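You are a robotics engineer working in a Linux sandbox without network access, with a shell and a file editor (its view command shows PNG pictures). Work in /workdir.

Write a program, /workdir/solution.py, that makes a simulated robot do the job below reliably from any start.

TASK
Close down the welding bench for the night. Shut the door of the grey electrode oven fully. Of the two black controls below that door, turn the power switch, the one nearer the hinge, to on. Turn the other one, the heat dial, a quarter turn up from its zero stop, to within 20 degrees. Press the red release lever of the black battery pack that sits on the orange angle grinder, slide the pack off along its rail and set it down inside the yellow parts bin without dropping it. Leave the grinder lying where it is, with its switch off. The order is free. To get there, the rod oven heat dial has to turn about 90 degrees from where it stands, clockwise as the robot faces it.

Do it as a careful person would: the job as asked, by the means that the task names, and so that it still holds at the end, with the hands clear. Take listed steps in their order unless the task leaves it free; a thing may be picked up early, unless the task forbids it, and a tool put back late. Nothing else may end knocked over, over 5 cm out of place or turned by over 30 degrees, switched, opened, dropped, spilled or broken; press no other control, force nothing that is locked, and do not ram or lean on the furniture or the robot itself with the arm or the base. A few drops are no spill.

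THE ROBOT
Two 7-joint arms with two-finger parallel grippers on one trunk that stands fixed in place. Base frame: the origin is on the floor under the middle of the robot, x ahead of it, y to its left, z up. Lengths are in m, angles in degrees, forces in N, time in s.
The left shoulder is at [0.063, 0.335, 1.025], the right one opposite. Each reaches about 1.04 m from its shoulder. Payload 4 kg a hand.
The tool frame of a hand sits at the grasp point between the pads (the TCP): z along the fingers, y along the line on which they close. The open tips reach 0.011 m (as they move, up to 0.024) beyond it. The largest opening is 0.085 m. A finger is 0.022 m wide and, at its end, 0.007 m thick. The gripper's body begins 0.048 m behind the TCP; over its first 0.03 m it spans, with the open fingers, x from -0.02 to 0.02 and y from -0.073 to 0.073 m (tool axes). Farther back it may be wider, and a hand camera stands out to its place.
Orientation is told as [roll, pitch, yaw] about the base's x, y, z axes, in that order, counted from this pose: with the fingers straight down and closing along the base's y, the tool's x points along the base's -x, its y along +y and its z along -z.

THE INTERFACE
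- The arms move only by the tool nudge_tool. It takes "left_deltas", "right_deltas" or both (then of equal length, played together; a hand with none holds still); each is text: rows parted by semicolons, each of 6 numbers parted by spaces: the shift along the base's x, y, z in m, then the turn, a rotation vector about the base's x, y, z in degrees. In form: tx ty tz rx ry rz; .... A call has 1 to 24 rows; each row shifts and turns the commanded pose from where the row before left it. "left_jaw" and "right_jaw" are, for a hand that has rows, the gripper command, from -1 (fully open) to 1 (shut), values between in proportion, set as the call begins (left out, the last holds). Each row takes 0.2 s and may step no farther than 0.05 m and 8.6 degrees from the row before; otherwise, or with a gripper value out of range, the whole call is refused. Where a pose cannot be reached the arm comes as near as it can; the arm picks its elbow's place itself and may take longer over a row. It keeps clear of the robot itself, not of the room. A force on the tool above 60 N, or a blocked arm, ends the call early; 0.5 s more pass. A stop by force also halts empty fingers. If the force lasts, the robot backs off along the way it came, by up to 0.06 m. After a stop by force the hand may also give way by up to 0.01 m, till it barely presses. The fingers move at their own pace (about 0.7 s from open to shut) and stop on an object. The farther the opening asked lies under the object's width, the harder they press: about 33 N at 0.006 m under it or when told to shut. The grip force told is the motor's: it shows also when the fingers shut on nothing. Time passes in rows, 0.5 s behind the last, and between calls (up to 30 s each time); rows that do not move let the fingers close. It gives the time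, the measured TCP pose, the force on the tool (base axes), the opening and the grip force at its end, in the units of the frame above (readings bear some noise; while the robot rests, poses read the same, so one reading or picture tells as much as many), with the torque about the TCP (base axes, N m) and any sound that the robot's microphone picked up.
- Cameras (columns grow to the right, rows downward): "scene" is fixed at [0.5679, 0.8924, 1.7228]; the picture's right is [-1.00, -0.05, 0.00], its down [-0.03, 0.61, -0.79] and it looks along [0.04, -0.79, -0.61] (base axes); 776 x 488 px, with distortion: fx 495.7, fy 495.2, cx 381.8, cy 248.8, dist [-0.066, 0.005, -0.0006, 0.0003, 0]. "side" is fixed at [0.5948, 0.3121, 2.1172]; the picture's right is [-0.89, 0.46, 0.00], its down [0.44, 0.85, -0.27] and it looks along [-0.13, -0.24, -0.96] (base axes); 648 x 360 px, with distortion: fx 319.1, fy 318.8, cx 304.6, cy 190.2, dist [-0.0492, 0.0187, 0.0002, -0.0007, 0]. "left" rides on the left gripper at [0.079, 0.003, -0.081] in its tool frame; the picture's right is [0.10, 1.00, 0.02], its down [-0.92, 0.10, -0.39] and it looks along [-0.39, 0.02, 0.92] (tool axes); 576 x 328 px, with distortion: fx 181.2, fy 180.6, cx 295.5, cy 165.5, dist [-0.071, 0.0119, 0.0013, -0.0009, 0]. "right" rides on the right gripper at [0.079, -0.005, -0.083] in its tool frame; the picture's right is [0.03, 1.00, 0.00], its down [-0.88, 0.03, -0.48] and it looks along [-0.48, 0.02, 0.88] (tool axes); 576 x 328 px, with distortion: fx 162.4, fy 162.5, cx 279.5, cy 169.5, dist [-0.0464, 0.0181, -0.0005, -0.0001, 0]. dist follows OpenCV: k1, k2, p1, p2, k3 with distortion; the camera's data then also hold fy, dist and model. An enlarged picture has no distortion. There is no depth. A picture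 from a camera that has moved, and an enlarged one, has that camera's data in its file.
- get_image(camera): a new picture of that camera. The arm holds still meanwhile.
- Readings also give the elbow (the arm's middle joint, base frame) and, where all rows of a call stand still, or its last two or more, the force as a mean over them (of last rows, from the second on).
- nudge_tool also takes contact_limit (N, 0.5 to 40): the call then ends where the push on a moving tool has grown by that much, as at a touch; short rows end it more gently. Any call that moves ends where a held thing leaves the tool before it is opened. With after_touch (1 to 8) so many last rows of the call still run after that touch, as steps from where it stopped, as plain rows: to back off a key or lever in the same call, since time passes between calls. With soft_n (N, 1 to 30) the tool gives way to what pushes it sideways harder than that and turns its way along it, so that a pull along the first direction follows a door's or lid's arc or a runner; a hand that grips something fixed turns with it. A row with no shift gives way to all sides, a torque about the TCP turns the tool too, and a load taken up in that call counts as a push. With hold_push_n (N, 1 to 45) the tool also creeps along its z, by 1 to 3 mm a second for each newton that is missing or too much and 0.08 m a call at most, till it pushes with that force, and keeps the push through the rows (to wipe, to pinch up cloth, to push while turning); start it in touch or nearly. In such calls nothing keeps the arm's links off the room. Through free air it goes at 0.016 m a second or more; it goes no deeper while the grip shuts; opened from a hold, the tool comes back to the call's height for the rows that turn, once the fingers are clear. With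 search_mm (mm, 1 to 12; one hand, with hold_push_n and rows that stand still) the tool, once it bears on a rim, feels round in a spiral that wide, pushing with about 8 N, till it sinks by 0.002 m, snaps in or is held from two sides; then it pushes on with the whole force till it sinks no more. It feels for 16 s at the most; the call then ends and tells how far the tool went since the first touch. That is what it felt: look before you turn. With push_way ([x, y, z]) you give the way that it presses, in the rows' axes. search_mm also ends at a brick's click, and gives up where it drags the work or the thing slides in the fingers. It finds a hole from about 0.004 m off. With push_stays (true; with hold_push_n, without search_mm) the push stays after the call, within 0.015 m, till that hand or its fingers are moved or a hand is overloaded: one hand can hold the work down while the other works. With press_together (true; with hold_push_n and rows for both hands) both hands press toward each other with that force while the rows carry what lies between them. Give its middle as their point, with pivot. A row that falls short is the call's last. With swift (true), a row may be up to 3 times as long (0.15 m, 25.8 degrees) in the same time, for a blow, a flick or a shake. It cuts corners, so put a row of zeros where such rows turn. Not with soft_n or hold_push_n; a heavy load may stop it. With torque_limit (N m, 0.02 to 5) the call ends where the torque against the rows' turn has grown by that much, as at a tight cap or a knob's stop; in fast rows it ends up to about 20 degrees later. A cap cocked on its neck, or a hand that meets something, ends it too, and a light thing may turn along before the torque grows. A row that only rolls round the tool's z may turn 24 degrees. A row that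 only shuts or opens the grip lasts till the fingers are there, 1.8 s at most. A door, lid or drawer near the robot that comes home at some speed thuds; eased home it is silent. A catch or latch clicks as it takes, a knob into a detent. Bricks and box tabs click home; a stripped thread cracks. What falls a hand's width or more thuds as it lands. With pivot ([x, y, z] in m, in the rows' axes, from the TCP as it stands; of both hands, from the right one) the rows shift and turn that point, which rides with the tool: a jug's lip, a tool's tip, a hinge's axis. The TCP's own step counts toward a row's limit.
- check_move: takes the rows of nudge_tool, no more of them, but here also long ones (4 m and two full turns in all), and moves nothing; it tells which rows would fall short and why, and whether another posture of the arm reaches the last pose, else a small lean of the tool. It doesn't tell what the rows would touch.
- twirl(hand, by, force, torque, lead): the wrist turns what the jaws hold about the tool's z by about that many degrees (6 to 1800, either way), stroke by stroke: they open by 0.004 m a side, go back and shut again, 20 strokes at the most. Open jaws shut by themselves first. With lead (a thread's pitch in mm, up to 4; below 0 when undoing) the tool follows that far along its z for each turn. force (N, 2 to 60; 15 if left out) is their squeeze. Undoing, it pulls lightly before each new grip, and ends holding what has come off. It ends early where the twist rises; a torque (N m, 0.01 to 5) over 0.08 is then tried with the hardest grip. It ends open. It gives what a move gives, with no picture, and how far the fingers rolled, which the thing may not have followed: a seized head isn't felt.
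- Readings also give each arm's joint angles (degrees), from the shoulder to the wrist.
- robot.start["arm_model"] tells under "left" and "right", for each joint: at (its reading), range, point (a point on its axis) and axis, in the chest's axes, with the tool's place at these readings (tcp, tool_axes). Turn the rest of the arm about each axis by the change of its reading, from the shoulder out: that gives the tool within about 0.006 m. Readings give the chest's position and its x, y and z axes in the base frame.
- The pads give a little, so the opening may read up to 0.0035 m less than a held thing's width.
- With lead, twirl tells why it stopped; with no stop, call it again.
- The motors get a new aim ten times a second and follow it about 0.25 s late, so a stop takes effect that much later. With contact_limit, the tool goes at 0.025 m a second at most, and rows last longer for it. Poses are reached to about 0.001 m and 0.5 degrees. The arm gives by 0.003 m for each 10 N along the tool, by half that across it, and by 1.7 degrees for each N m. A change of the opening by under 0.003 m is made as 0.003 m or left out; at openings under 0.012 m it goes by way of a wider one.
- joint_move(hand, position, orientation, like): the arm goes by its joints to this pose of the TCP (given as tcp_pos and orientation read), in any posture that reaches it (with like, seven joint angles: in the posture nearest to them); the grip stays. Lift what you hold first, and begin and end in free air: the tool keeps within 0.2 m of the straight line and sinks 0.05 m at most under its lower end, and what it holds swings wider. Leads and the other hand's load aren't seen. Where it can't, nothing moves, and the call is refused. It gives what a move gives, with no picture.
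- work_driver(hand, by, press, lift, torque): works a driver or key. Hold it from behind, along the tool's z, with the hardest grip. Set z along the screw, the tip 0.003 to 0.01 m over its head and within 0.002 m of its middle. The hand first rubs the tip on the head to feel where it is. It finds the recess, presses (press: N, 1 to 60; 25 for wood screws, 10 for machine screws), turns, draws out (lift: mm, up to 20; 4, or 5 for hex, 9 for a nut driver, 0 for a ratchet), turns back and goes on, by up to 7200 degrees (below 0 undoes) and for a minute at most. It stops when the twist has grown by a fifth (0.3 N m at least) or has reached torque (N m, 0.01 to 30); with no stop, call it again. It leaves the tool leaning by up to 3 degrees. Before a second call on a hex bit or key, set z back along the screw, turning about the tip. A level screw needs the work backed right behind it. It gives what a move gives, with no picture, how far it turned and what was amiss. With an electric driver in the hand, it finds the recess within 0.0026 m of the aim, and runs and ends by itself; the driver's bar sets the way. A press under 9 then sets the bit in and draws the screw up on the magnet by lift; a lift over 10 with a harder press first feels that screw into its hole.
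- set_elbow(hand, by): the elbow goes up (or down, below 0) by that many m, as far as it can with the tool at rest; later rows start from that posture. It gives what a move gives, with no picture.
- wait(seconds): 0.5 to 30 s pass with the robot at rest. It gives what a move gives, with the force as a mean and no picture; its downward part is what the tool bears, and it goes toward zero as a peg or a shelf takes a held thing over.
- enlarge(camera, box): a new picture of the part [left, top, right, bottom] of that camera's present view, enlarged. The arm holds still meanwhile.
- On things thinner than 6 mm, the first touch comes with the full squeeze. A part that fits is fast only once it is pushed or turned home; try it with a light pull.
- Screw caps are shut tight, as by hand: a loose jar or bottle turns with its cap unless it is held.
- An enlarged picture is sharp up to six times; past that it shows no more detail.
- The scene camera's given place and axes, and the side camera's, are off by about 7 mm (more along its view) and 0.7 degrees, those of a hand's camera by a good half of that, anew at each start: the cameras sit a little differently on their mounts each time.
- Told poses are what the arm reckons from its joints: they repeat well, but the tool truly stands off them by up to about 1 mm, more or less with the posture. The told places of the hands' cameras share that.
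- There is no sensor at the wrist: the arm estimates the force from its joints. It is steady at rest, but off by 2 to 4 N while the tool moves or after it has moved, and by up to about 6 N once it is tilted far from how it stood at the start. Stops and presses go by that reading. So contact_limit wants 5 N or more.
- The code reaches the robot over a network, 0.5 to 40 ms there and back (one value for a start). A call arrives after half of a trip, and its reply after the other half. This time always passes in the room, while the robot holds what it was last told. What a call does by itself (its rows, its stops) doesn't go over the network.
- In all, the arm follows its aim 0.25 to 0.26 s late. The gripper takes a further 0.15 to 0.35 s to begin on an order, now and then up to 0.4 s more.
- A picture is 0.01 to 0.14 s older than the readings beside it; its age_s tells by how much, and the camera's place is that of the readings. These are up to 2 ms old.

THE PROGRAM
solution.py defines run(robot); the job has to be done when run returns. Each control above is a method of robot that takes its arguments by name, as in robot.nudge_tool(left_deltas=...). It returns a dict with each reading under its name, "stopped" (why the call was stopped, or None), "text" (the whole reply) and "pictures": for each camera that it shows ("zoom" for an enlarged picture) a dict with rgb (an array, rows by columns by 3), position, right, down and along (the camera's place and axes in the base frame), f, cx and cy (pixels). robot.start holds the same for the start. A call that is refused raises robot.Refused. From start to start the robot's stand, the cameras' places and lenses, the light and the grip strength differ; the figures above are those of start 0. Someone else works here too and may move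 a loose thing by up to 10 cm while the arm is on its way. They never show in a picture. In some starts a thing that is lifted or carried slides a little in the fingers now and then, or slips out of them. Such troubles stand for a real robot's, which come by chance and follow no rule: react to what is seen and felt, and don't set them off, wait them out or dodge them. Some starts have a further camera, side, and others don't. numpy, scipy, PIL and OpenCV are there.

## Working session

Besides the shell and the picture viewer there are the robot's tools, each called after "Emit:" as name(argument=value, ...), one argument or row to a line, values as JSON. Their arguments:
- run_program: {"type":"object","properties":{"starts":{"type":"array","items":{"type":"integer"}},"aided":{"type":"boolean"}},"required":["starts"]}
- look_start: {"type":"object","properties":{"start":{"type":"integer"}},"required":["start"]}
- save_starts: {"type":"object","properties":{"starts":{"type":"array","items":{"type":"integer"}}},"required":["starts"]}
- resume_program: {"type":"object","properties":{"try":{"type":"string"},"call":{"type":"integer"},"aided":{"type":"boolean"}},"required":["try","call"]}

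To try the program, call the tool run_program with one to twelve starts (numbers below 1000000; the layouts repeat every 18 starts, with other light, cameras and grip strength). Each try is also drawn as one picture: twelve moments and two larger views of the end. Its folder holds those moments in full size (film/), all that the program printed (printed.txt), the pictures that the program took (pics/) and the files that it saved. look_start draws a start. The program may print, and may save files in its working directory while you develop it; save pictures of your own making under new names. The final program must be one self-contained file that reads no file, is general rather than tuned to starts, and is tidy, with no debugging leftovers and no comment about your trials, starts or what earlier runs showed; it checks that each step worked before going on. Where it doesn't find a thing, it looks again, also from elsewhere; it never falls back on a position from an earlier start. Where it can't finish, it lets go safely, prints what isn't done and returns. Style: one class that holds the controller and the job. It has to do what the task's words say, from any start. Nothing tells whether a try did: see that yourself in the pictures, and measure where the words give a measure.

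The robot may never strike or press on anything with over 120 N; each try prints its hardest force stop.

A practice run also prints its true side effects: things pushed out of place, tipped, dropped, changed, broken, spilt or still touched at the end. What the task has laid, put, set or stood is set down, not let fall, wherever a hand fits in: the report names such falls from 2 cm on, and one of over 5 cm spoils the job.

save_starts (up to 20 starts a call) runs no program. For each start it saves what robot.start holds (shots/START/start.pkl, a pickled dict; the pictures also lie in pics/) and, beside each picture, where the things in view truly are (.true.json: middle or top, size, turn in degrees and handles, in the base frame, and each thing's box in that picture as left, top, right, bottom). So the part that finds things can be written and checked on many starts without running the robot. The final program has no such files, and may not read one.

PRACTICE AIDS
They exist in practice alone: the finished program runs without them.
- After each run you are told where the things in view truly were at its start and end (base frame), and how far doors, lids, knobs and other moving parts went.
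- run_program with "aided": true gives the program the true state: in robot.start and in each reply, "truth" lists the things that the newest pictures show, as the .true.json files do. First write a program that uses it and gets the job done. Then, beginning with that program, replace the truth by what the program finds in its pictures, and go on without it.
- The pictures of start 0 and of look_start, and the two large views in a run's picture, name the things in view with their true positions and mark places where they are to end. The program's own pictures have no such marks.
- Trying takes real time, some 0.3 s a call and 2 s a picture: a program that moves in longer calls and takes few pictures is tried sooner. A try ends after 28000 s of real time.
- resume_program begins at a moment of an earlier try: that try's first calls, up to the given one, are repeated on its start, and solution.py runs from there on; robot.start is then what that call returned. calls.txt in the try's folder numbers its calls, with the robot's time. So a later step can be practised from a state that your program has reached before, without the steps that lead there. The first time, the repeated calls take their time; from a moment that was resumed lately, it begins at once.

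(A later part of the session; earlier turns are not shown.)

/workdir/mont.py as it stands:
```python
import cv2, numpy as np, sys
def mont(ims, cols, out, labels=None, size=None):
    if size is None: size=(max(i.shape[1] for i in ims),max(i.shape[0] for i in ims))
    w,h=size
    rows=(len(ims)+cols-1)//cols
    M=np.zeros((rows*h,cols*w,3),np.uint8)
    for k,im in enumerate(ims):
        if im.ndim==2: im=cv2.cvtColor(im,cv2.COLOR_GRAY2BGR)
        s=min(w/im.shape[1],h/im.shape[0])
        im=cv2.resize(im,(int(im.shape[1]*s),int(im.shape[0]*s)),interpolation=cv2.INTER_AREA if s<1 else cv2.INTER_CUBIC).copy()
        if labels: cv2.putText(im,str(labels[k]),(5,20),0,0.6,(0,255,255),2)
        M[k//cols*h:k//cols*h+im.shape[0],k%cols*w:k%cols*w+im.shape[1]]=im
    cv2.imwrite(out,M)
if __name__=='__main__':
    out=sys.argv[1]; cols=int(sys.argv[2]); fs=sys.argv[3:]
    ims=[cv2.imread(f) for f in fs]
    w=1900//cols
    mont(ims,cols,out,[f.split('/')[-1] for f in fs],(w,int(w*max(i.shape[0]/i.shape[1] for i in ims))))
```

View /workdir/tmp/m0.png

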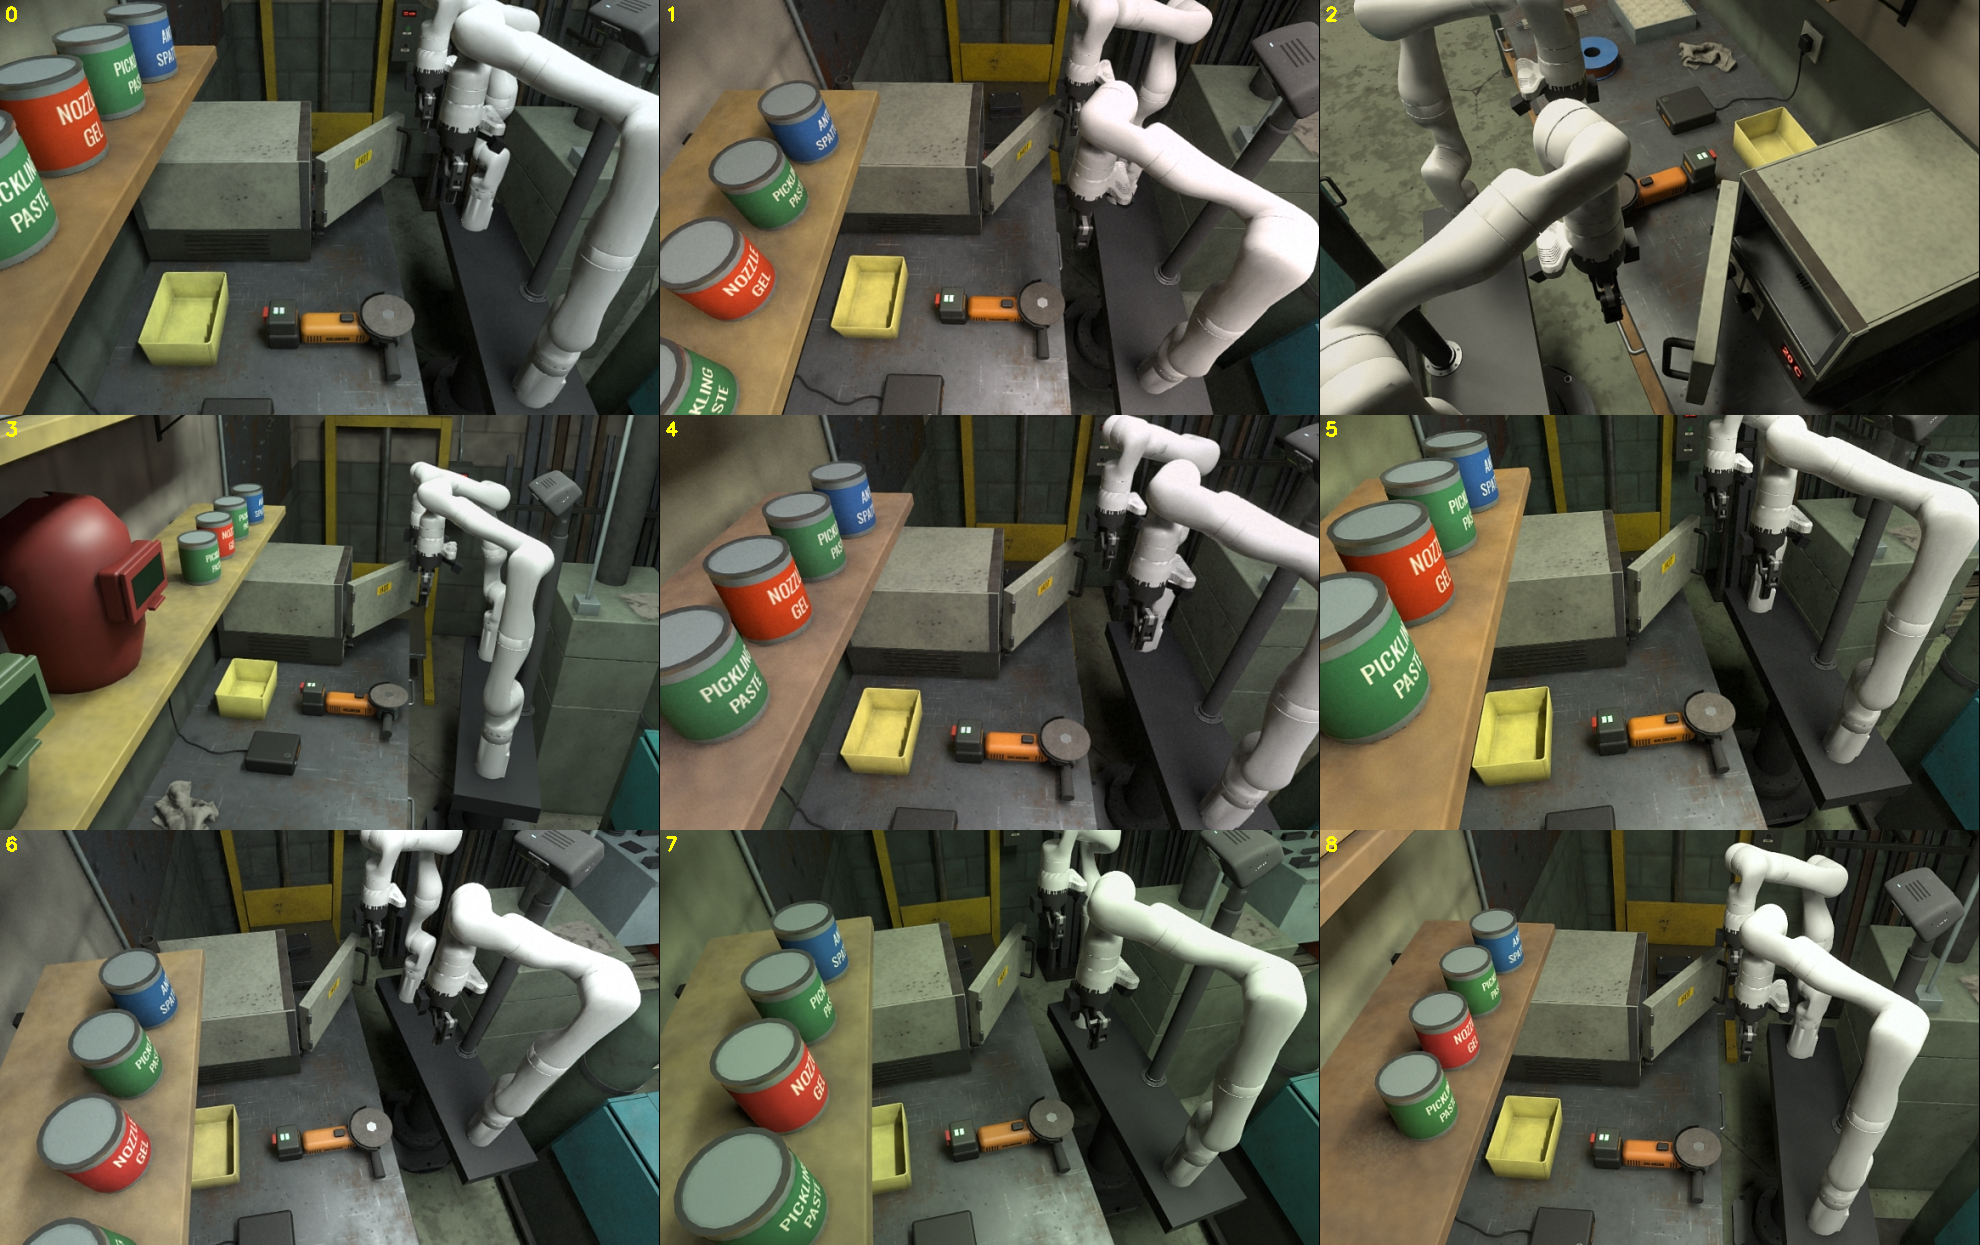

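View /workdir/tmp/m9.png

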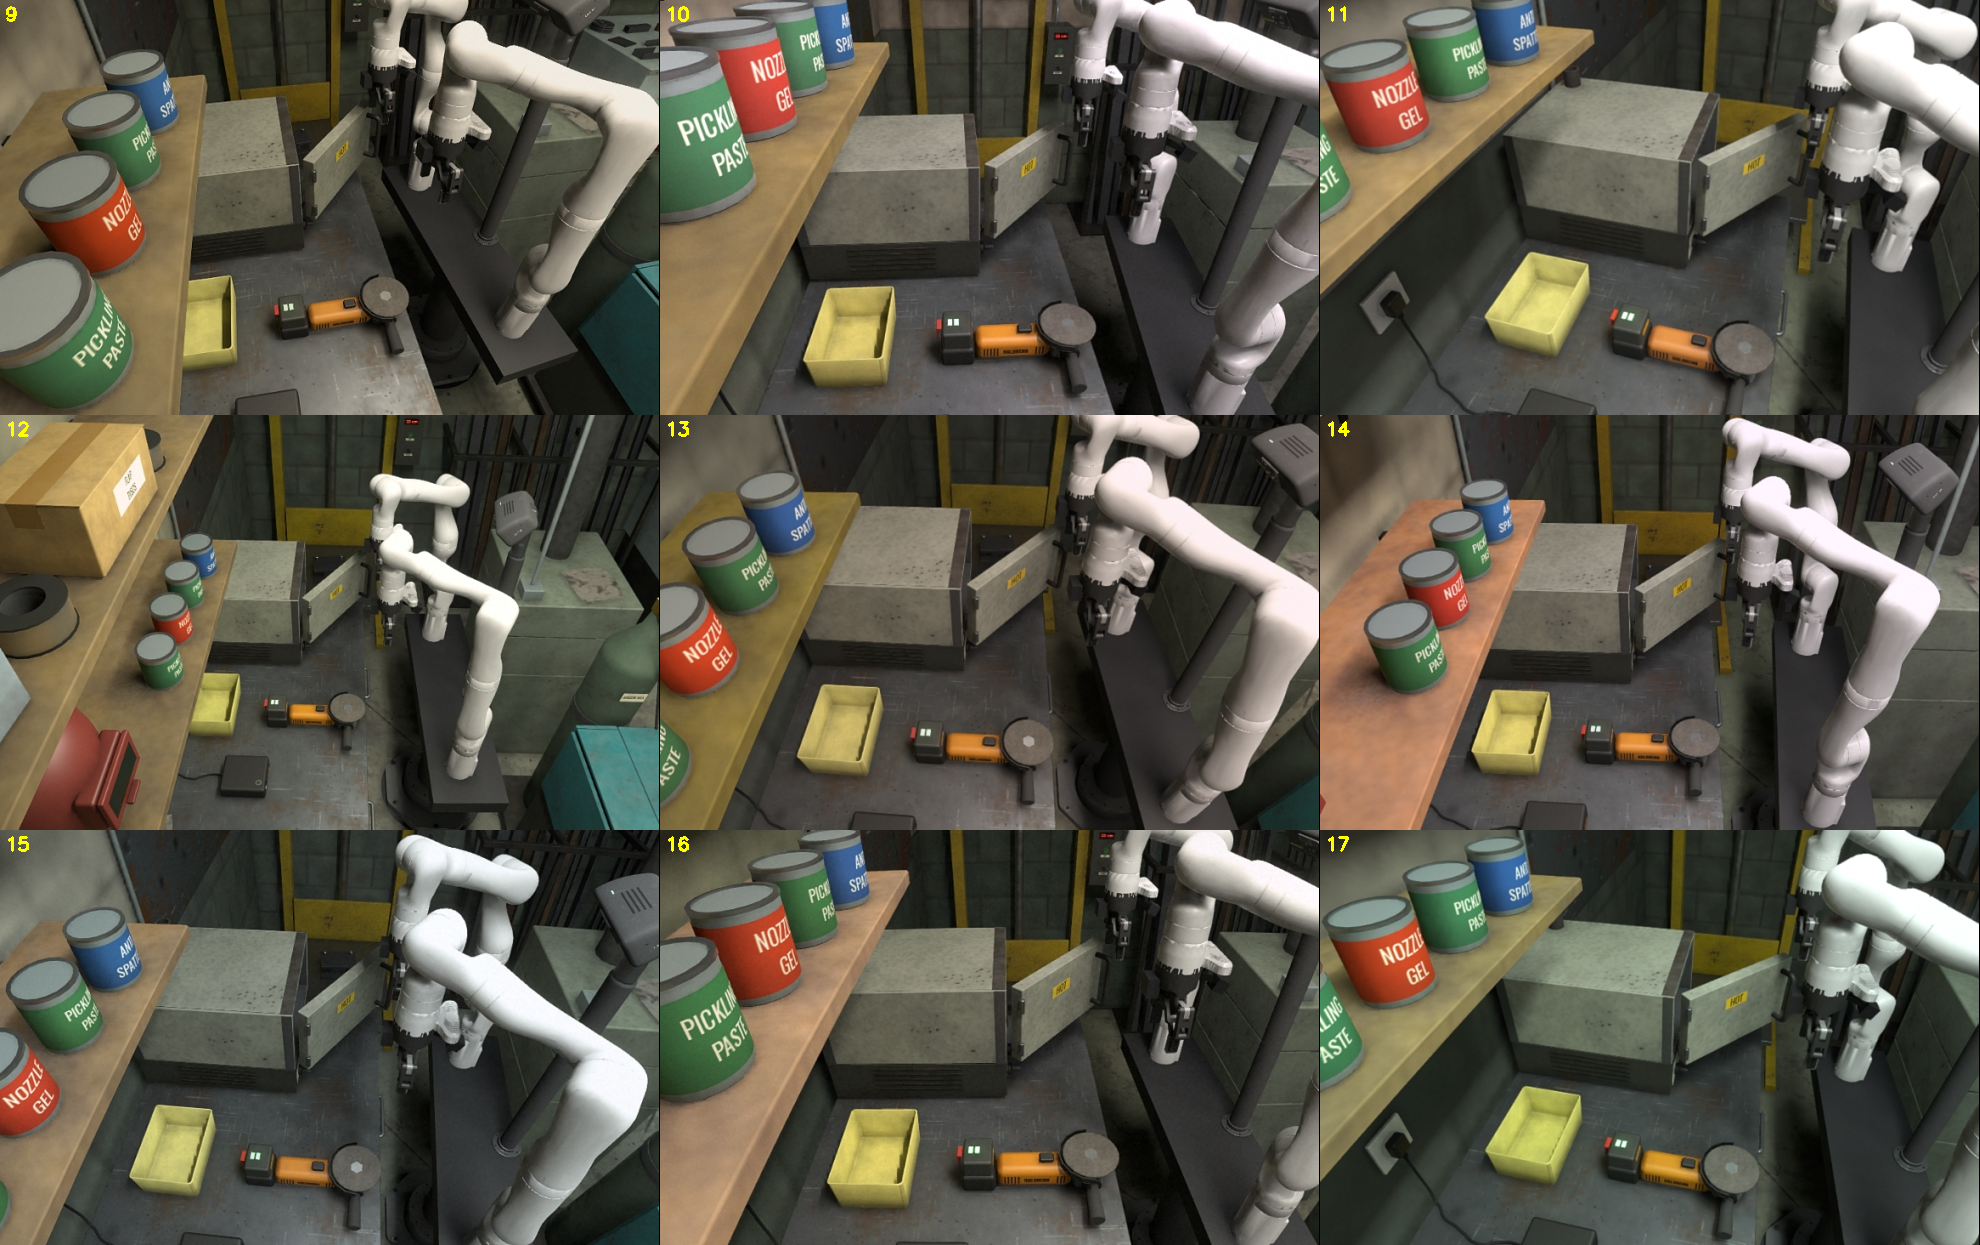

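```bash
cd /workdir; cat > tr.py <<'E'
import json,glob,pickle,numpy as np
def truth(i):
    T={}
    for f in glob.glob(f'shots/{i}/pics/*.true.json'):
        for t in json.load(open(f))['things']: T[t['name']]=t
    return T
def start(i): return pickle.load(open(f'shots/{i}/start.pkl','rb'))
if __name__=='__main__':
    import os
    for i in sorted(int(x) for x in os.listdir('shots')):
        T=truth(i)
        d=T['rod oven door'];g=T['angle grinder'];b=T['battery pack'];n=T['parts bin']
        print(i,'door',d['pivot'],d['handles'][0],d['axis'][2],d['now'],'sw',T.get('rod oven power switch',{}).get('pivot'),T.get('rod oven power switch',{}).get('axis'),'dial',T.get('rod oven heat dial',{}).get('pivot'),T.get('rod oven heat dial',{}).get('now'))
        print('     gr',g['centre'],g['size'],g['yaw'],g['foot_top_z'],'bat',b['centre'],b['size'],'bin',n['centre'],n['size'],n['yaw'], [k for k in T if k not in ('rod oven door','rod oven power switch','rod oven heat dial','angle grinder','battery pack','parts bin','grinding disc','angle grinder switch')])
E
python3 tr.py
```

```text
0 door [0.592, 0.067, 1.125] [0.372, -0.148, 1.125] -1.0 41.9 sw [0.63, 0.02, 0.964] [1.0, 0.07, 0.0] dial [0.635, -0.06, 0.964] -0.0
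     gr [0.556, 0.335, 0.945] [0.295, 0.191, 0.082] -176.0 [0.904, 0.986] bat [0.67, 0.313, 0.977] [0.062, 0.068, 0.045] bin [0.886, 0.307, 0.949] [0.15, 0.2, 0.09] -176.0 []
1 door [0.532, -0.024, 1.122] [0.327, -0.254, 1.122] -1.0 35.0 sw [0.568, -0.074, 0.961] [1.0, 0.01, 0.0] dial [0.569, -0.154, 0.961] -0.0
     gr [0.512, 0.245, 0.942] [0.295, 0.191, 0.082] -179.0 [0.901, 0.983] bat [0.625, 0.217, 0.974] [0.062, 0.068, 0.045] bin [0.84, 0.199, 0.946] [0.15, 0.2, 0.09] -179.0 ['first battery pack release']
2 door [0.58, -0.028, 1.114] [0.399, -0.277, 1.114] -1.0 35.0 sw [0.62, -0.074, 0.952] [0.99, 0.11, 0.0] dial [0.629, -0.153, 0.952] -0.0
     gr [0.532, 0.238, 0.933] [0.295, 0.191, 0.082] -173.0 [0.892, 0.974] bat [0.647, 0.221, 0.965] [0.062, 0.068, 0.045] bin [0.863, 0.226, 0.937] [0.15, 0.2, 0.09] -173.0 ['first battery pack release']
3 door [0.552, 0.119, 1.12] [0.351, -0.115, 1.12] -1.0 40.0 sw [0.593, 0.073, 0.96] [0.99, 0.12, 0.0] dial [0.602, -0.006, 0.96] -0.0
     gr [0.503, 0.384, 0.94] [0.295, 0.191, 0.082] -173.0 [0.899, 0.981] bat [0.618, 0.368, 0.972] [0.062, 0.068, 0.045] bin [0.834, 0.373, 0.944] [0.15, 0.2, 0.09] -173.0 []
4 door [0.588, -0.008, 1.126] [0.364, -0.218, 1.126] -1.0 35.0 sw [0.619, -0.061, 0.965] [1.0, -0.08, 0.0] dial [0.613, -0.14, 0.965] -0.0
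     gr [0.592, 0.262, 0.946] [0.295, 0.191, 0.082] 176.0 [0.905, 0.987] bat [0.701, 0.224, 0.978] [0.062, 0.068, 0.045] bin [0.914, 0.187, 0.95] [0.15, 0.2, 0.09] 176.0 []
5 door [0.587, 0.075, 1.118] [0.363, -0.136, 1.118] -1.0 39.1 sw [0.622, 0.025, 0.958] [1.0, 0.0, 0.0] dial [0.622, -0.055, 0.958] -0.0
     gr [0.571, 0.344, 0.938] [0.295, 0.191, 0.082] 180.0 [0.897, 0.979] bat [0.683, 0.314, 0.97] [0.062, 0.068, 0.045] bin [0.898, 0.293, 0.942] [0.15, 0.2, 0.09] 180.0 []
6 door [0.574, 0.057, 1.118] [0.347, -0.15, 1.118] -1.0 35.0 sw [0.605, 0.004, 0.957] [1.0, -0.09, 0.0] dial [0.597, -0.075, 0.957] -0.0
     gr [0.581, 0.327, 0.938] [0.295, 0.191, 0.082] 175.0 [0.897, 0.979] bat [0.691, 0.288, 0.97] [0.062, 0.068, 0.045] bin [0.903, 0.248, 0.942] [0.15, 0.2, 0.09] 175.0 []
7 door [0.542, -0.082, 1.126] [0.316, -0.29, 1.126] -1.0 35.0 sw [0.572, -0.135, 0.965] [1.0, -0.08, 0.0] dial [0.566, -0.214, 0.965] -0.0
     gr [0.547, 0.188, 0.946] [0.295, 0.191, 0.082] 175.0 [0.905, 0.987] bat [0.657, 0.149, 0.978] [0.062, 0.068, 0.045] bin [0.869, 0.111, 0.95] [0.15, 0.2, 0.09] 175.0 ['first battery pack release']
8 door [0.563, 0.052, 1.131] [0.362, -0.181, 1.131] -1.0 35.0 sw [0.599, 0.003, 0.97] [1.0, 0.03, 0.0] dial [0.602, -0.077, 0.97] -0.0
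     gr [0.537, 0.321, 0.951] [0.295, 0.191, 0.082] -178.0 [0.91, 0.992] bat [0.65, 0.295, 0.983] [0.062, 0.068, 0.045] bin [0.866, 0.282, 0.955] [0.15, 0.2, 0.09] -178.0 []
9 door [0.57, 0.012, 1.114] [0.327, -0.176, 1.114] -1.0 39.3 sw [0.6, -0.041, 0.952] [1.0, -0.1, 0.0] dial [0.593, -0.12, 0.952] -0.0
     gr [0.579, 0.282, 0.933] [0.295, 0.191, 0.082] 175.0 [0.892, 0.974] bat [0.688, 0.242, 0.965] [0.062, 0.068, 0.045] bin [0.9, 0.202, 0.937] [0.15, 0.2, 0.09] 175.0 []
10 door [0.568, 0.086, 1.111] [0.374, -0.152, 1.111] -1.0 38.7 sw [0.609, 0.041, 0.95] [0.99, 0.12, 0.0] dial [0.619, -0.038, 0.95] -0.0
     gr [0.518, 0.352, 0.931] [0.295, 0.191, 0.082] -173.0 [0.89, 0.972] bat [0.634, 0.336, 0.963] [0.062, 0.068, 0.045] bin [0.849, 0.342, 0.935] [0.15, 0.2, 0.09] -173.0 []
11 door [0.56, 0.037, 1.118] [0.362, -0.199, 1.118] -1.0 35.0 sw [0.597, -0.012, 0.957] [1.0, 0.04, 0.0] dial [0.6, -0.092, 0.957] -0.0
     gr [0.531, 0.305, 0.938] [0.295, 0.191, 0.082] -178.0 [0.897, 0.979] bat [0.645, 0.28, 0.97] [0.062, 0.068, 0.045] bin [0.86, 0.27, 0.942] [0.15, 0.2, 0.09] -178.0 ['first battery pack release']
12 door [0.58, 0.011, 1.12] [0.366, -0.211, 1.12] -1.0 35.0 sw [0.613, -0.04, 0.96] [1.0, -0.02, 0.0] dial [0.611, -0.12, 0.96] -0.0
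     gr [0.569, 0.281, 0.94] [0.295, 0.191, 0.082] 179.0 [0.899, 0.981] bat [0.68, 0.249, 0.972] [0.062, 0.068, 0.045] bin [0.895, 0.223, 0.944] [0.15, 0.2, 0.09] 179.0 []
13 door [0.584, -0.012, 1.129] [0.339, -0.198, 1.129] -1.0 39.4 sw [0.613, -0.066, 0.968] [0.99, -0.1, 0.0] dial [0.605, -0.145, 0.968] -0.0
     gr [0.594, 0.257, 0.949] [0.295, 0.191, 0.082] 174.0 [0.908, 0.99] bat [0.703, 0.217, 0.981] [0.062, 0.068, 0.045] bin [0.914, 0.175, 0.953] [0.15, 0.2, 0.09] 174.0 []
14 door [0.561, 0.103, 1.13] [0.357, -0.128, 1.13] -1.0 40.3 sw [0.601, 0.057, 0.969] [0.99, 0.11, 0.0] dial [0.61, -0.023, 0.969] -0.0
     gr [0.514, 0.369, 0.95] [0.295, 0.191, 0.082] -174.0 [0.909, 0.991] bat [0.629, 0.352, 0.982] [0.062, 0.068, 0.045] bin [0.845, 0.355, 0.954] [0.15, 0.2, 0.09] -174.0 []
15 door [0.557, 0.025, 1.129] [0.364, -0.215, 1.129] -1.0 35.0 sw [0.595, -0.023, 0.968] [1.0, 0.06, 0.0] dial [0.6, -0.103, 0.968] -0.0
     gr [0.523, 0.292, 0.949] [0.295, 0.191, 0.082] -176.0 [0.908, 0.99] bat [0.637, 0.27, 0.981] [0.062, 0.068, 0.045] bin [0.853, 0.264, 0.953] [0.15, 0.2, 0.09] -176.0 ['first battery pack release']
16 door [0.574, 0.001, 1.117] [0.334, -0.191, 1.117] -1.0 40.8 sw [0.607, -0.05, 0.956] [1.0, -0.05, 0.0] dial [0.602, -0.13, 0.956] -0.0
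     gr [0.571, 0.272, 0.937] [0.295, 0.191, 0.082] 177.0 [0.896, 0.978] bat [0.682, 0.236, 0.969] [0.062, 0.068, 0.045] bin [0.895, 0.205, 0.941] [0.15, 0.2, 0.09] 177.0 []
17 door [0.58, 0.02, 1.111] [0.337, -0.168, 1.111] -1.0 42.8 sw [0.614, -0.031, 0.95] [1.0, -0.03, 0.0] dial [0.611, -0.111, 0.95] -0.0
     gr [0.572, 0.29, 0.931] [0.295, 0.191, 0.082] 178.0 [0.89, 0.972] bat [0.683, 0.257, 0.963] [0.062, 0.068, 0.045] bin [0.898, 0.229, 0.935] [0.15, 0.2, 0.09] 178.0 []
18 door [0.592, 0.067, 1.125] [0.372, -0.148, 1.125] -1.0 41.9 sw [0.63, 0.02, 0.964] [1.0, 0.07, 0.0] dial [0.635, -0.06, 0.964] -0.0
     gr [0.556, 0.335, 0.945] [0.295, 0.191, 0.082] -176.0 [0.904, 0.986] bat [0.67, 0.313, 0.977] [0.062, 0.068, 0.045] bin [0.886, 0.307, 0.949] [0.15, 0.2, 0.09] -176.0 []
19 door [0.532, -0.024, 1.122] [0.327, -0.254, 1.122] -1.0 35.0 sw [0.568, -0.074, 0.961] [1.0, 0.01, 0.0] dial [0.569, -0.154, 0.961] -0.0
     gr [0.512, 0.245, 0.942] [0.295, 0.191, 0.082] -179.0 [0.901, 0.983] bat [0.625, 0.217, 0.974] [0.062, 0.068, 0.045] bin [0.84, 0.199, 0.946] [0.15, 0.2, 0.09] -179.0 ['first battery pack release']
```

```bash
cd /workdir; python3 -c "
from tr import *
for i in (1,2,7,11,15):
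    T=truth(i); print(T['first battery pack release'],T['battery pack'])
# bench frame
for i in range(18):
    T=truth(i)
    s=np.array(T['rod oven door']['pivot']); 
    a=np.array(T['parts bin']['centre'])-np.array(T['grinding disc']['centre']);
    ax=T['angle grinder switch']['axis']
    yaw=np.arctan2(-ax[1],-ax[0])
    R=np.array([[np.cos(yaw),-np.sin(yaw),0],[np.sin(yaw),np.cos(yaw),0],[0,0,1]])
    print(i,round(np.degrees(yaw),1),{k[-8:]:np.round(R.T@(np.array(v['centre'])-s),3).tolist() for k,v in T.items() if 'door' not in k})
"
cat > solution.py <<'E'
import numpy as np
def run(robot):
    T={t['name']:t for t in robot.start['truth']} if isinstance(robot.start['truth'],list) else robot.start['truth']
    print(robot.start['truth'])
    r=robot.enlarge(camera='scene',box=[310,310,480,430])
    print(r['text']); print({k:v for k,v in r['pictures']['zoom'].items() if k!='rgb'}, r['pictures']['zoom']['rgb'].shape)
    r=robot.enlarge(camera='scene',box=[310,325,390,395])
    print(r['text']); print({k:v for k,v in r['pictures']['zoom'].items() if k!='rgb'}, r['pictures']['zoom']['rgb'].shape)
    r=robot.enlarge(camera='scene',box=[330,100,500,290])
    r=robot.enlarge(camera='left',box=[280,130,480,328])
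    print(r['text']); print({k:v for k,v in r['pictures']['zoom'].items() if k!='rgb'}, r['pictures']['zoom']['rgb'].shape)
    r=robot.nudge_tool(left_deltas='0.01 0.02 0 0 0 0;0.01 0.02 0 0 0 0')
    print(r)
    r=robot.check_move(left_deltas='0.01 0.02 0 0 0 0;0.9 0.02 0 0 0 0')
    print(r)
    print(dir(robot))
E
```

```text
{'name': 'first battery pack release', 'centre': [0.662, 0.217, 0.982], 'moves': 'turns', 'axis': [-0.01, 1.0, 0.0], 'pivot': [0.659, 0.217, 0.991], 'now': -0.0, 'shut_open': [0.0, 14.0]} {'name': 'battery pack', 'centre': [0.625, 0.217, 0.974], 'size': [0.062, 0.068, 0.045], 'yaw': -179.0, 'tilt': 0, 'foot_top_z': [0.952, 0.997], 'box': [312, 226, 358, 268]}
{'name': 'first battery pack release', 'centre': [0.685, 0.225, 0.973], 'moves': 'turns', 'axis': [-0.11, 0.99, 0.0], 'pivot': [0.681, 0.225, 0.982], 'now': -0.0, 'shut_open': [0.0, 14.0]} {'name': 'battery pack', 'centre': [0.647, 0.221, 0.965], 'size': [0.062, 0.068, 0.045], 'yaw': -173.0, 'tilt': 0, 'foot_top_z': [0.943, 0.988], 'box': [282, 204, 312, 236]}
{'name': 'first battery pack release', 'centre': [0.694, 0.146, 0.986], 'moves': 'turns', 'axis': [0.08, 1.0, 0.0], 'pivot': [0.691, 0.146, 0.995], 'now': -0.0, 'shut_open': [0.0, 14.0], 'box': [286, 263, 296, 266]} {'name': 'battery pack', 'centre': [0.657, 0.149, 0.978], 'size': [0.062, 0.068, 0.045], 'yaw': 175.0, 'tilt': 0, 'foot_top_z': [0.956, 1.001], 'box': [279, 236, 307, 265]}
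{'name': 'first battery pack release', 'centre': [0.683, 0.282, 0.978], 'moves': 'turns', 'axis': [-0.04, 1.0, 0.0], 'pivot': [0.679, 0.282, 0.987], 'now': -0.0, 'shut_open': [0.0, 14.0]} {'name': 'battery pack', 'centre': [0.645, 0.28, 0.97], 'size': [0.062, 0.068, 0.045], 'yaw': -178.0, 'tilt': 0, 'foot_top_z': [0.948, 0.993], 'box': [328, 213, 354, 238]}
{'name': 'first battery pack release', 'centre': [0.675, 0.273, 0.989], 'moves': 'turns', 'axis': [-0.06, 1.0, 0.0], 'pivot': [0.671, 0.272, 0.998], 'now': -0.0, 'shut_open': [0.0, 14.0], 'box': [334, 304, 349, 308]} {'name': 'battery pack', 'centre': [0.637, 0.27, 0.981], 'size': [0.062, 0.068, 0.045], 'yaw': -176.0, 'tilt': 0, 'foot_top_z': [0.959, 1.004], 'box': [321, 262, 363, 304]}
0 4.0 {'r switch': [-0.044, 0.241, -0.152], 'eat dial': [0.018, -0.13, -0.161], ' grinder': [-0.017, 0.27, -0.18], 'ery pack': [0.095, 0.24, -0.148], 'arts bin': [0.31, 0.219, -0.176], 'ing disc': [-0.135, 0.241, -0.144]}
1 0.6 {'r switch': [-0.045, 0.239, -0.152], 'eat dial': [0.02, -0.13, -0.16], ' grinder': [-0.017, 0.269, -0.18], 'ery pack': [0.095, 0.24, -0.148], 'arts bin': [0.31, 0.22, -0.176], 'ing disc': [-0.135, 0.239, -0.144], ' release': [0.132, 0.24, -0.14]}
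2 6.3 {'r switch': [-0.046, 0.24, -0.153], 'eat dial': [0.02, -0.13, -0.161], ' grinder': [-0.018, 0.27, -0.181], 'ery pack': [0.094, 0.24, -0.149], 'arts bin': [0.309, 0.221, -0.177], 'ing disc': [-0.136, 0.24, -0.145], ' release': [0.132, 0.24, -0.141]}
3 6.9 {'r switch': [-0.044, 0.24, -0.152], 'eat dial': [0.018, -0.13, -0.16], ' grinder': [-0.017, 0.269, -0.18], 'ery pack': [0.095, 0.239, -0.148], 'arts bin': [0.311, 0.218, -0.176], 'ing disc': [-0.134, 0.24, -0.144]}
4 -4.6 {'r switch': [-0.045, 0.24, -0.152], 'eat dial': [0.019, -0.13, -0.16], ' grinder': [-0.018, 0.269, -0.18], 'ery pack': [0.094, 0.24, -0.148], 'arts bin': [0.309, 0.22, -0.176], 'ing disc': [-0.136, 0.24, -0.144]}
5 -0.0 {'r switch': [-0.044, 0.24, -0.152], 'eat dial': [0.019, -0.13, -0.16], ' grinder': [-0.016, 0.269, -0.18], 'ery pack': [0.096, 0.239, -0.148], 'arts bin': [0.311, 0.218, -0.176], 'ing disc': [-0.134, 0.24, -0.144]}
6 -5.1 {'r switch': [-0.045, 0.241, -0.152], 'eat dial': [0.02, -0.129, -0.161], ' grinder': [-0.017, 0.27, -0.18], 'ery pack': [0.096, 0.241, -0.148], 'arts bin': [0.311, 0.22, -0.176], 'ing disc': [-0.134, 0.241, -0.144]}
7 -4.6 {'r switch': [-0.044, 0.24, -0.152], 'eat dial': [0.018, -0.13, -0.16], ' grinder': [-0.017, 0.27, -0.18], 'ery pack': [0.096, 0.239, -0.148], 'arts bin': [0.311, 0.218, -0.176], 'ing disc': [-0.134, 0.241, -0.144], ' release': [0.133, 0.239, -0.14]}
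8 1.7 {'r switch': [-0.045, 0.24, -0.153], 'eat dial': [0.019, -0.13, -0.161], ' grinder': [-0.018, 0.27, -0.18], 'ery pack': [0.094, 0.24, -0.148], 'arts bin': [0.31, 0.221, -0.176], 'ing disc': [-0.135, 0.24, -0.144]}
9 -5.7 {'r switch': [-0.046, 0.241, -0.153], 'eat dial': [0.02, -0.129, -0.161], ' grinder': [-0.018, 0.27, -0.181], 'ery pack': [0.095, 0.241, -0.149], 'arts bin': [0.309, 0.222, -0.177], 'ing disc': [-0.136, 0.24, -0.145]}
10 6.9 {'r switch': [-0.044, 0.24, -0.152], 'eat dial': [0.02, -0.129, -0.161], ' grinder': [-0.018, 0.27, -0.18], 'ery pack': [0.096, 0.24, -0.148], 'arts bin': [0.31, 0.22, -0.176], 'ing disc': [-0.135, 0.24, -0.144]}
11 2.3 {'r switch': [-0.045, 0.24, -0.152], 'eat dial': [0.02, -0.13, -0.16], ' grinder': [-0.018, 0.269, -0.18], 'ery pack': [0.095, 0.239, -0.148], 'arts bin': [0.309, 0.221, -0.176], 'ing disc': [-0.136, 0.24, -0.144], ' release': [0.133, 0.24, -0.14]}
12 -1.1 {'r switch': [-0.044, 0.24, -0.152], 'eat dial': [0.019, -0.13, -0.16], ' grinder': [-0.016, 0.27, -0.18], 'ery pack': [0.095, 0.24, -0.148], 'arts bin': [0.311, 0.218, -0.176], 'ing disc': [-0.134, 0.24, -0.144]}
13 -5.8 {'r switch': [-0.045, 0.24, -0.153], 'eat dial': [0.019, -0.13, -0.161], ' grinder': [-0.017, 0.269, -0.18], 'ery pack': [0.095, 0.24, -0.148], 'arts bin': [0.31, 0.219, -0.176], 'ing disc': [-0.135, 0.24, -0.144]}
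14 6.3 {'r switch': [-0.045, 0.239, -0.152], 'eat dial': [0.019, -0.13, -0.161], ' grinder': [-0.017, 0.27, -0.18], 'ery pack': [0.095, 0.24, -0.148], 'arts bin': [0.31, 0.219, -0.176], 'ing disc': [-0.134, 0.24, -0.144]}
15 3.4 {'r switch': [-0.046, 0.239, -0.152], 'eat dial': [0.02, -0.129, -0.16], ' grinder': [-0.018, 0.269, -0.18], 'ery pack': [0.095, 0.24, -0.148], 'arts bin': [0.31, 0.221, -0.176], 'ing disc': [-0.136, 0.24, -0.144], ' release': [0.133, 0.24, -0.14]}
16 -2.9 {'r switch': [-0.044, 0.24, -0.152], 'eat dial': [0.019, -0.129, -0.161], ' grinder': [-0.017, 0.271, -0.18], 'ery pack': [0.096, 0.24, -0.148], 'arts bin': [0.31, 0.22, -0.176], 'ing disc': [-0.134, 0.241, -0.144]}
17 -1.7 {'r switch': [-0.043, 0.24, -0.152], 'eat dial': [0.019, -0.129, -0.16], ' grinder': [-0.016, 0.27, -0.18], 'ery pack': [0.096, 0.24, -0.148], 'arts bin': [0.312, 0.218, -0.176], 'ing disc': [-0.133, 0.24, -0.144]}
```

Emit:
run_program(
  starts=[1],
  aided=true,
)

```text
start 1: the program ran to its end; ended at 1 s after 6 calls; force stops 0; side effects: none; picture: runs/002_start1/film.png
truly, at the start (base frame, m): rod oven door middle [0.448, -0.175, 1.122], turned to 35.0 degrees (shut 0.0, open 110.0); rod oven power switch middle [0.552, -0.074, 0.962], turned to -0.0 degrees (shut 0.0, open 90.0); rod oven heat dial middle [0.553, -0.154, 0.962], turned to -0.0 degrees (shut 0.0, open 120.0); angle grinder middle [0.512, 0.245, 0.942], turned -179.0 degrees; battery pack middle [0.625, 0.217, 0.974], turned -179.0 degrees; parts bin middle [0.84, 0.199, 0.946], turned -179.0 degrees; grinding disc middle [0.395, 0.214, 0.978], turned to 0.0 degrees (shut 0.0, open 360.0); angle grinder switch middle [0.485, 0.215, 0.97], slid to 0.0 (shut 0.0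, open 0.012); first battery pack release middle [0.662, 0.217, 0.982], turned to -0.0 degrees (shut 0.0, open 14.0)
truly, at the end (base frame, m): rod oven door middle [0.448, -0.175, 1.122], turned to 35.0 degrees (shut 0.0, open 110.0); rod oven power switch middle [0.552, -0.074, 0.962], turned to -0.0 degrees (shut 0.0, open 90.0); rod oven heat dial middle [0.553, -0.154, 0.962], turned to -0.0 degrees (shut 0.0, open 120.0); angle grinder middle [0.512, 0.245, 0.942], turned -179.0 degrees; battery pack middle [0.625, 0.217, 0.974], turned -179.0 degrees; parts bin middle [0.84, 0.199, 0.946], turned -179.0 degrees; grinding disc middle [0.395, 0.214, 0.978], turned to 0.0 degrees (shut 0.0, open 360.0); angle grinder switch middle [0.485, 0.215, 0.97], slid to 0.0 (shut 0.0, open 0.012); first battery pack release middle [0.662, 0.217, 0.982], turned to -0.0 degrees (shut 0.0, open 14.0)
truly, parts that move: rod oven door turns from 0 (shut) to 110 (open) degrees: 35 at the start, 35 to 35 on the way, 35 at the end; rod oven power switch turns from 0 (shut) to 90 (open) degrees: -0 at the start, -0 to -0 on the way, -0 at the end; rod oven heat dial turns from 0 (shut) to 120 (open) degrees: -0 at the start, -0 to -0 on the way, -0 at the end; grinding disc turns from 0 (shut) to 360 (open) degrees: 0 at the start, 0 to 0 on the way, 0 at the end; angle grinder switch slides from 0 (shut) to 12 (open) mm: 0 at the start, 0 to 0 on the way, 0 at the end; first battery pack release turns from 0 (shut) to 14 (open) degrees: -0 at the start, -0 to -0 on the way, -0 at the end
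': 'left hand would fall short: row 2 (row 2: joint 6 at its end (1 is at the shoulder); short by 0.751 m and 0.0 degrees; no clear posture reaches the last pose from here)', 'left hand would fall short': 'row 2 (row 2: joint 6 at its end (1 is at the shoulder); short by 0.751 m and 0.0 degrees; no clear posture reaches the last pose from here)', 'truth': [{'name': 'rod oven door', 'centre': [0.448, -0.175, 1.122], 'handles': [[0.327, -0.254, 1.122]], 'moves': 'turns', 'axis': [0.0, 0.0, -1.0], 'pivot': [0.532, -0.024, 1.122], 'now': 35.0, 'shut_open': [0.0, 110.0]}, {'name': 'rod oven power switch', 'centre': [0.552, -0.074, 0.962], 'handles': [[0.544, -0.074, 0.961]], 'moves': 'turns', 'axis': [1.0, 0.01, 0.0], 'pivot': [0.568, -0.074, 0.961], 'now': -0.0, 'shut_open': [0.0, 90.0]}, {'name': 'rod oven heat dial', 'centre': [0.553, -0.154, 0.962], 'handles': [[0.545, -0.154, 0.961]], 'moves': 'turns', 'axis': [1.0, 0.01, 0.0], 'pivot': [0.569, -0.154, 0.961], 'now': -0.0, 'shut_open': [0.0, 120.0]}, {'name': 'angle grinder', 'centre': [0.512, 0.245, 0.942], 'size': [0.295, 0.191, 0.082], 'yaw': -179.0, 'tilt': 0, 'foot_top_z': [0.901, 0.983]}, {'name': 'battery pack', 'centre': [0.625, 0.217, 0.974], 'size': [0.062, 0.068, 0.045], 'yaw': -179.0, 'tilt': 0, 'foot_top_z': [0.952, 0.997]}, {'name': 'parts bin', 'centre': [0.84, 0.199, 0.946], 'size': [0.15, 0.2, 0.09], 'yaw': -179.0, 'tilt': 0, 'foot_top_z': [0.901, 0.991]}, {'name': 'grinding disc', 'centre': [0.395, 0.214, 0.978], 'moves': 'turns', 'axis': [0.0, 0.0, 1.0], 'pivot': [0.395, 0.214, 0.978], 'now': 0.0, 'shut_open': [0.0, 360.0]}, {'name': 'angle grinder switch', 'centre': [0.485, 0.215, 0.97], 'handles': [[0.485, 0.215, 0.971]], 'moves': 'slides', 'axis': [-1.0, -0.01, 0.0], 'now': 0.0, 'shut_open': [0.0, 0.012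]}, {'name': 'first battery pack release', 'centre': [0.662, 0.217, 0.982], 'moves': 'turns', 'axis': [-0.01, 1.0, 0.0], 'pivot': [0.659, 0.217, 0.991], 'now': -0.0, 'shut_open': [0.0, 14.0]}], 'pictures': {}}
['Refused', '__class__', '__copy__', '__deepcopy__', '__delattr__', '__dict__', '__dir__', '__doc__', '__eq__', '__firstlineno__', '__format__', '__ge__', '__getattr__', '__getattribute__', '__getstate__', '__gt__', '__hash__', '__init__', '__init_subclass__', '__le__', '__lt__', '__module__', '__ne__', '__new__', '__reduce__', '__reduce_ex__', '__repr__', '__setattr__', '__sizeof__', '__static_attributes__', '__str__', '__subclasshook__', '__weakref__', '_answer', '_n', 'start']
```

```bash
cd /workdir; ls -R runs/002_start1; cat runs/002_start1/calls.txt; cut -c1-1300 runs/002_start1/printed.txt | tail -n +2; python3 mont.py tmp/a.png 2 $(ls runs/002_start1/pics/*zoom*.png)
```

```text
runs/002_start1:
calls.txt
film
film.png
pics
printed.txt
solution.py

runs/002_start1/film:
00_0s.png
01_0s.png
02_0s.png
03_0s.png
04_0s.png
05_0s.png
06_1s.png
07_1s.png
08_1s.png
09_1s.png
10_1s.png
11_1s.png

runs/002_start1/pics:
000_left.json
000_left.png
000_right.json
000_right.png
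000_scene.json
000_scene.png
000_side.json
000_side.png
001_zoom.json
001_zoom.png
002_zoom.json
002_zoom.png
003_zoom.json
003_zoom.png
004_zoom.json
004_zoom.png
1 0.1 s enlarge
2 0.1 s enlarge
3 0.1 s enlarge
4 0.2 s enlarge
5 1.1 s nudge_tool
6 1.2 s check_move
4.01 times; it has an f, cx and cy of its own
{'position': array([0.4948, 0.6075, 1.93  ]), 'right': array([-0.9997, -0.0246,  0.    ]), 'down': array([-0.0195,  0.7926, -0.6095]), 'along': array([ 0.015 , -0.6093, -0.7928]), 'f': 1831.5, 'cx': 402.4, 'cy': -302.4, 'age_s': 0.045} (487, 776, 3)
6.87 times; it has an f, cx and cy of its own
{'position': array([0.4948, 0.6075, 1.93  ]), 'right': array([-0.9997, -0.0246,  0.    ]), 'down': array([-0.0195,  0.7926, -0.6095]), 'along': array([ 0.015 , -0.6093, -0.7928]), 'f': 3143.0, 'cx': 723.9, 'cy': -622.3, 'age_s': 0.028} (487, 776, 3)
1.53 times; it has an f, cx and cy of its own
{'position': array([0.2636, 0.1457, 1.3123]), 'right': array([-0.0041,  0.9994, -0.0349]), 'down': array([0.8654, 0.0211, 0.5005]), 'along': array([ 0.501 , -0.0282, -0.865 ]), 'f': 426.4, 'cx': 128.9, 'cy': 50.7, 'age_s': 0.036} (326, 576, 3)
{'stopped': None, 'text': "time: 1.1\nleft_tcp_pos: [0.366, 0.1866, 1.2321]\nleft_orientation: [-0.1, 0.1, 0.0]\nleft_wrist_force: [0.1, 0.4, 0.8]\nleft_torque: [0.01, -0.05, 0.13]\nleft_finger_gap: 0.0853\nleft_grip_force: 0.0\nleft_joint angles: [26.8, 5.3, 2.5, 66.6, -0.4, 108.1, 155.5]\nleft_elbow: [0.0972, 0.3169, 1.444]\nright_tcp_pos: [0.3245, -0.1904, 1.2322]\nright_orientation: [0.0, 0.0, 0.0]\nright_wrist_force: [-0.5, 0.0, -0.2]\nright_torque: [-0.02, -0.06, -0.04]\nright_finger_gap: 0.0853\nright_grip_force: 0.2\nright_joint angles: [34.4, -0.2, 6.8, 72.4, 0.0, 107.8, 152.4]\nright_elbow: [0.0622, -0.335, 1.446]\nleft joints allow a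 turn about the tool's z of: [20.0, -330.0]\nchest position: [0.0, -0.0001, 1.0248]\nchest axes: [[1.0, 0.0, 0.0], [0.0, 1.0, 0.0], [0.0, 0.0, 1.0]]", 'time': 1.1, 'left_tcp_pos': [0.366, 0.1866, 1.2321], 'left_orientation': [-0.1, 0.1, 0.0], 'left_wrist_force': [0.1, 0.4, 0.8], 'left_torque': [0.01, -0.05, 0.13], 'left_finger_gap': 0.0853, 'left_grip_force': 0.0, 'left_joint angles': [26.8, 5.3, 2.5, 66.6, -0.4, 108.1, 155.5], 'left_elbow': [0.0972, 0.3169, 1.444], 'right_tcp_pos': [0.3245, -0.1904, 1.2322], 'right_orientation': [0.0, 0.0, 0.0], 'right_wrist_force': [-0.5, 0.0, -0.2], 'right_torque': [-0.02, -0.06, -0.04], 'right_finger_ga
{'stopped': None, 'text': 'left hand would fall short: row 2 (row 2: joint 6 at its end (1 is at the shoulder); short by 0.751 m and 0.0 degrees; no clear posture reaches the last pose from here)', 'left hand would fall short': 'row 2 (row 2: joint 6 at its end (1 is at the shoulder); short by 0.751 m and 0.0 degrees; no clear posture reaches the last pose from here)', 'truth': [{'name': 'rod oven door', 'centre': [0.448, -0.175, 1.122], 'handles': [[0.327, -0.254, 1.122]], 'moves': 'turns', 'axis': [0.0, 0.0, -1.0], 'pivot': [0.532, -0.024, 1.122], 'now': 35.0, 'shut_open': [0.0, 110.0]}, {'name': 'rod oven power switch', 'centre': [0.552, -0.074, 0.962], 'handles': [[0.544, -0.074, 0.961]], 'moves': 'turns', 'axis': [1.0, 0.01, 0.0], 'pivot': [0.568, -0.074, 0.961], 'now': -0.0, 'shut_open': [0.0, 90.0]}, {'name': 'rod oven heat dial', 'centre': [0.553, -0.154, 0.962], 'handles': [[0.545, -0.154, 0.961]], 'moves': 'turns', 'axis': [1.0, 0.01, 0.0], 'pivot': [0.569, -0.154, 0.961], 'now': -0.0, 'shut_open': [0.0, 120.0]}, {'name': 'angle grinder', 'centre': [0.512, 0.245, 0.942], 'size': [0.295, 0.191, 0.082], 'yaw': -179.0, 'tilt':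 0, 'foot_top_z': [0.901, 0.983]}, {'name': 'battery pack', 'centre': [0.625, 0.217, 0.974], 'size': [0.062, 0.068, 0.045], 'yaw': -179.0, 'tilt': 0,
['Refused', '__class__', '__copy__', '__deepcopy__', '__delattr__', '__dict__', '__dir__', '__doc__', '__eq__', '__firstlineno__', '__format__', '__ge__', '__getattr__', '__getattribute__', '__getstate__', '__gt__', '__hash__', '__init__', '__init_subclass__', '__le__', '__lt__', '__module__', '__ne__', '__new__', '__reduce__', '__reduce_ex__', '__repr__', '__setattr__', '__sizeof__', '__static_attributes__', '__str__', '__subclasshook__', '__weakref__', '_answer', '_n', 'start']
```

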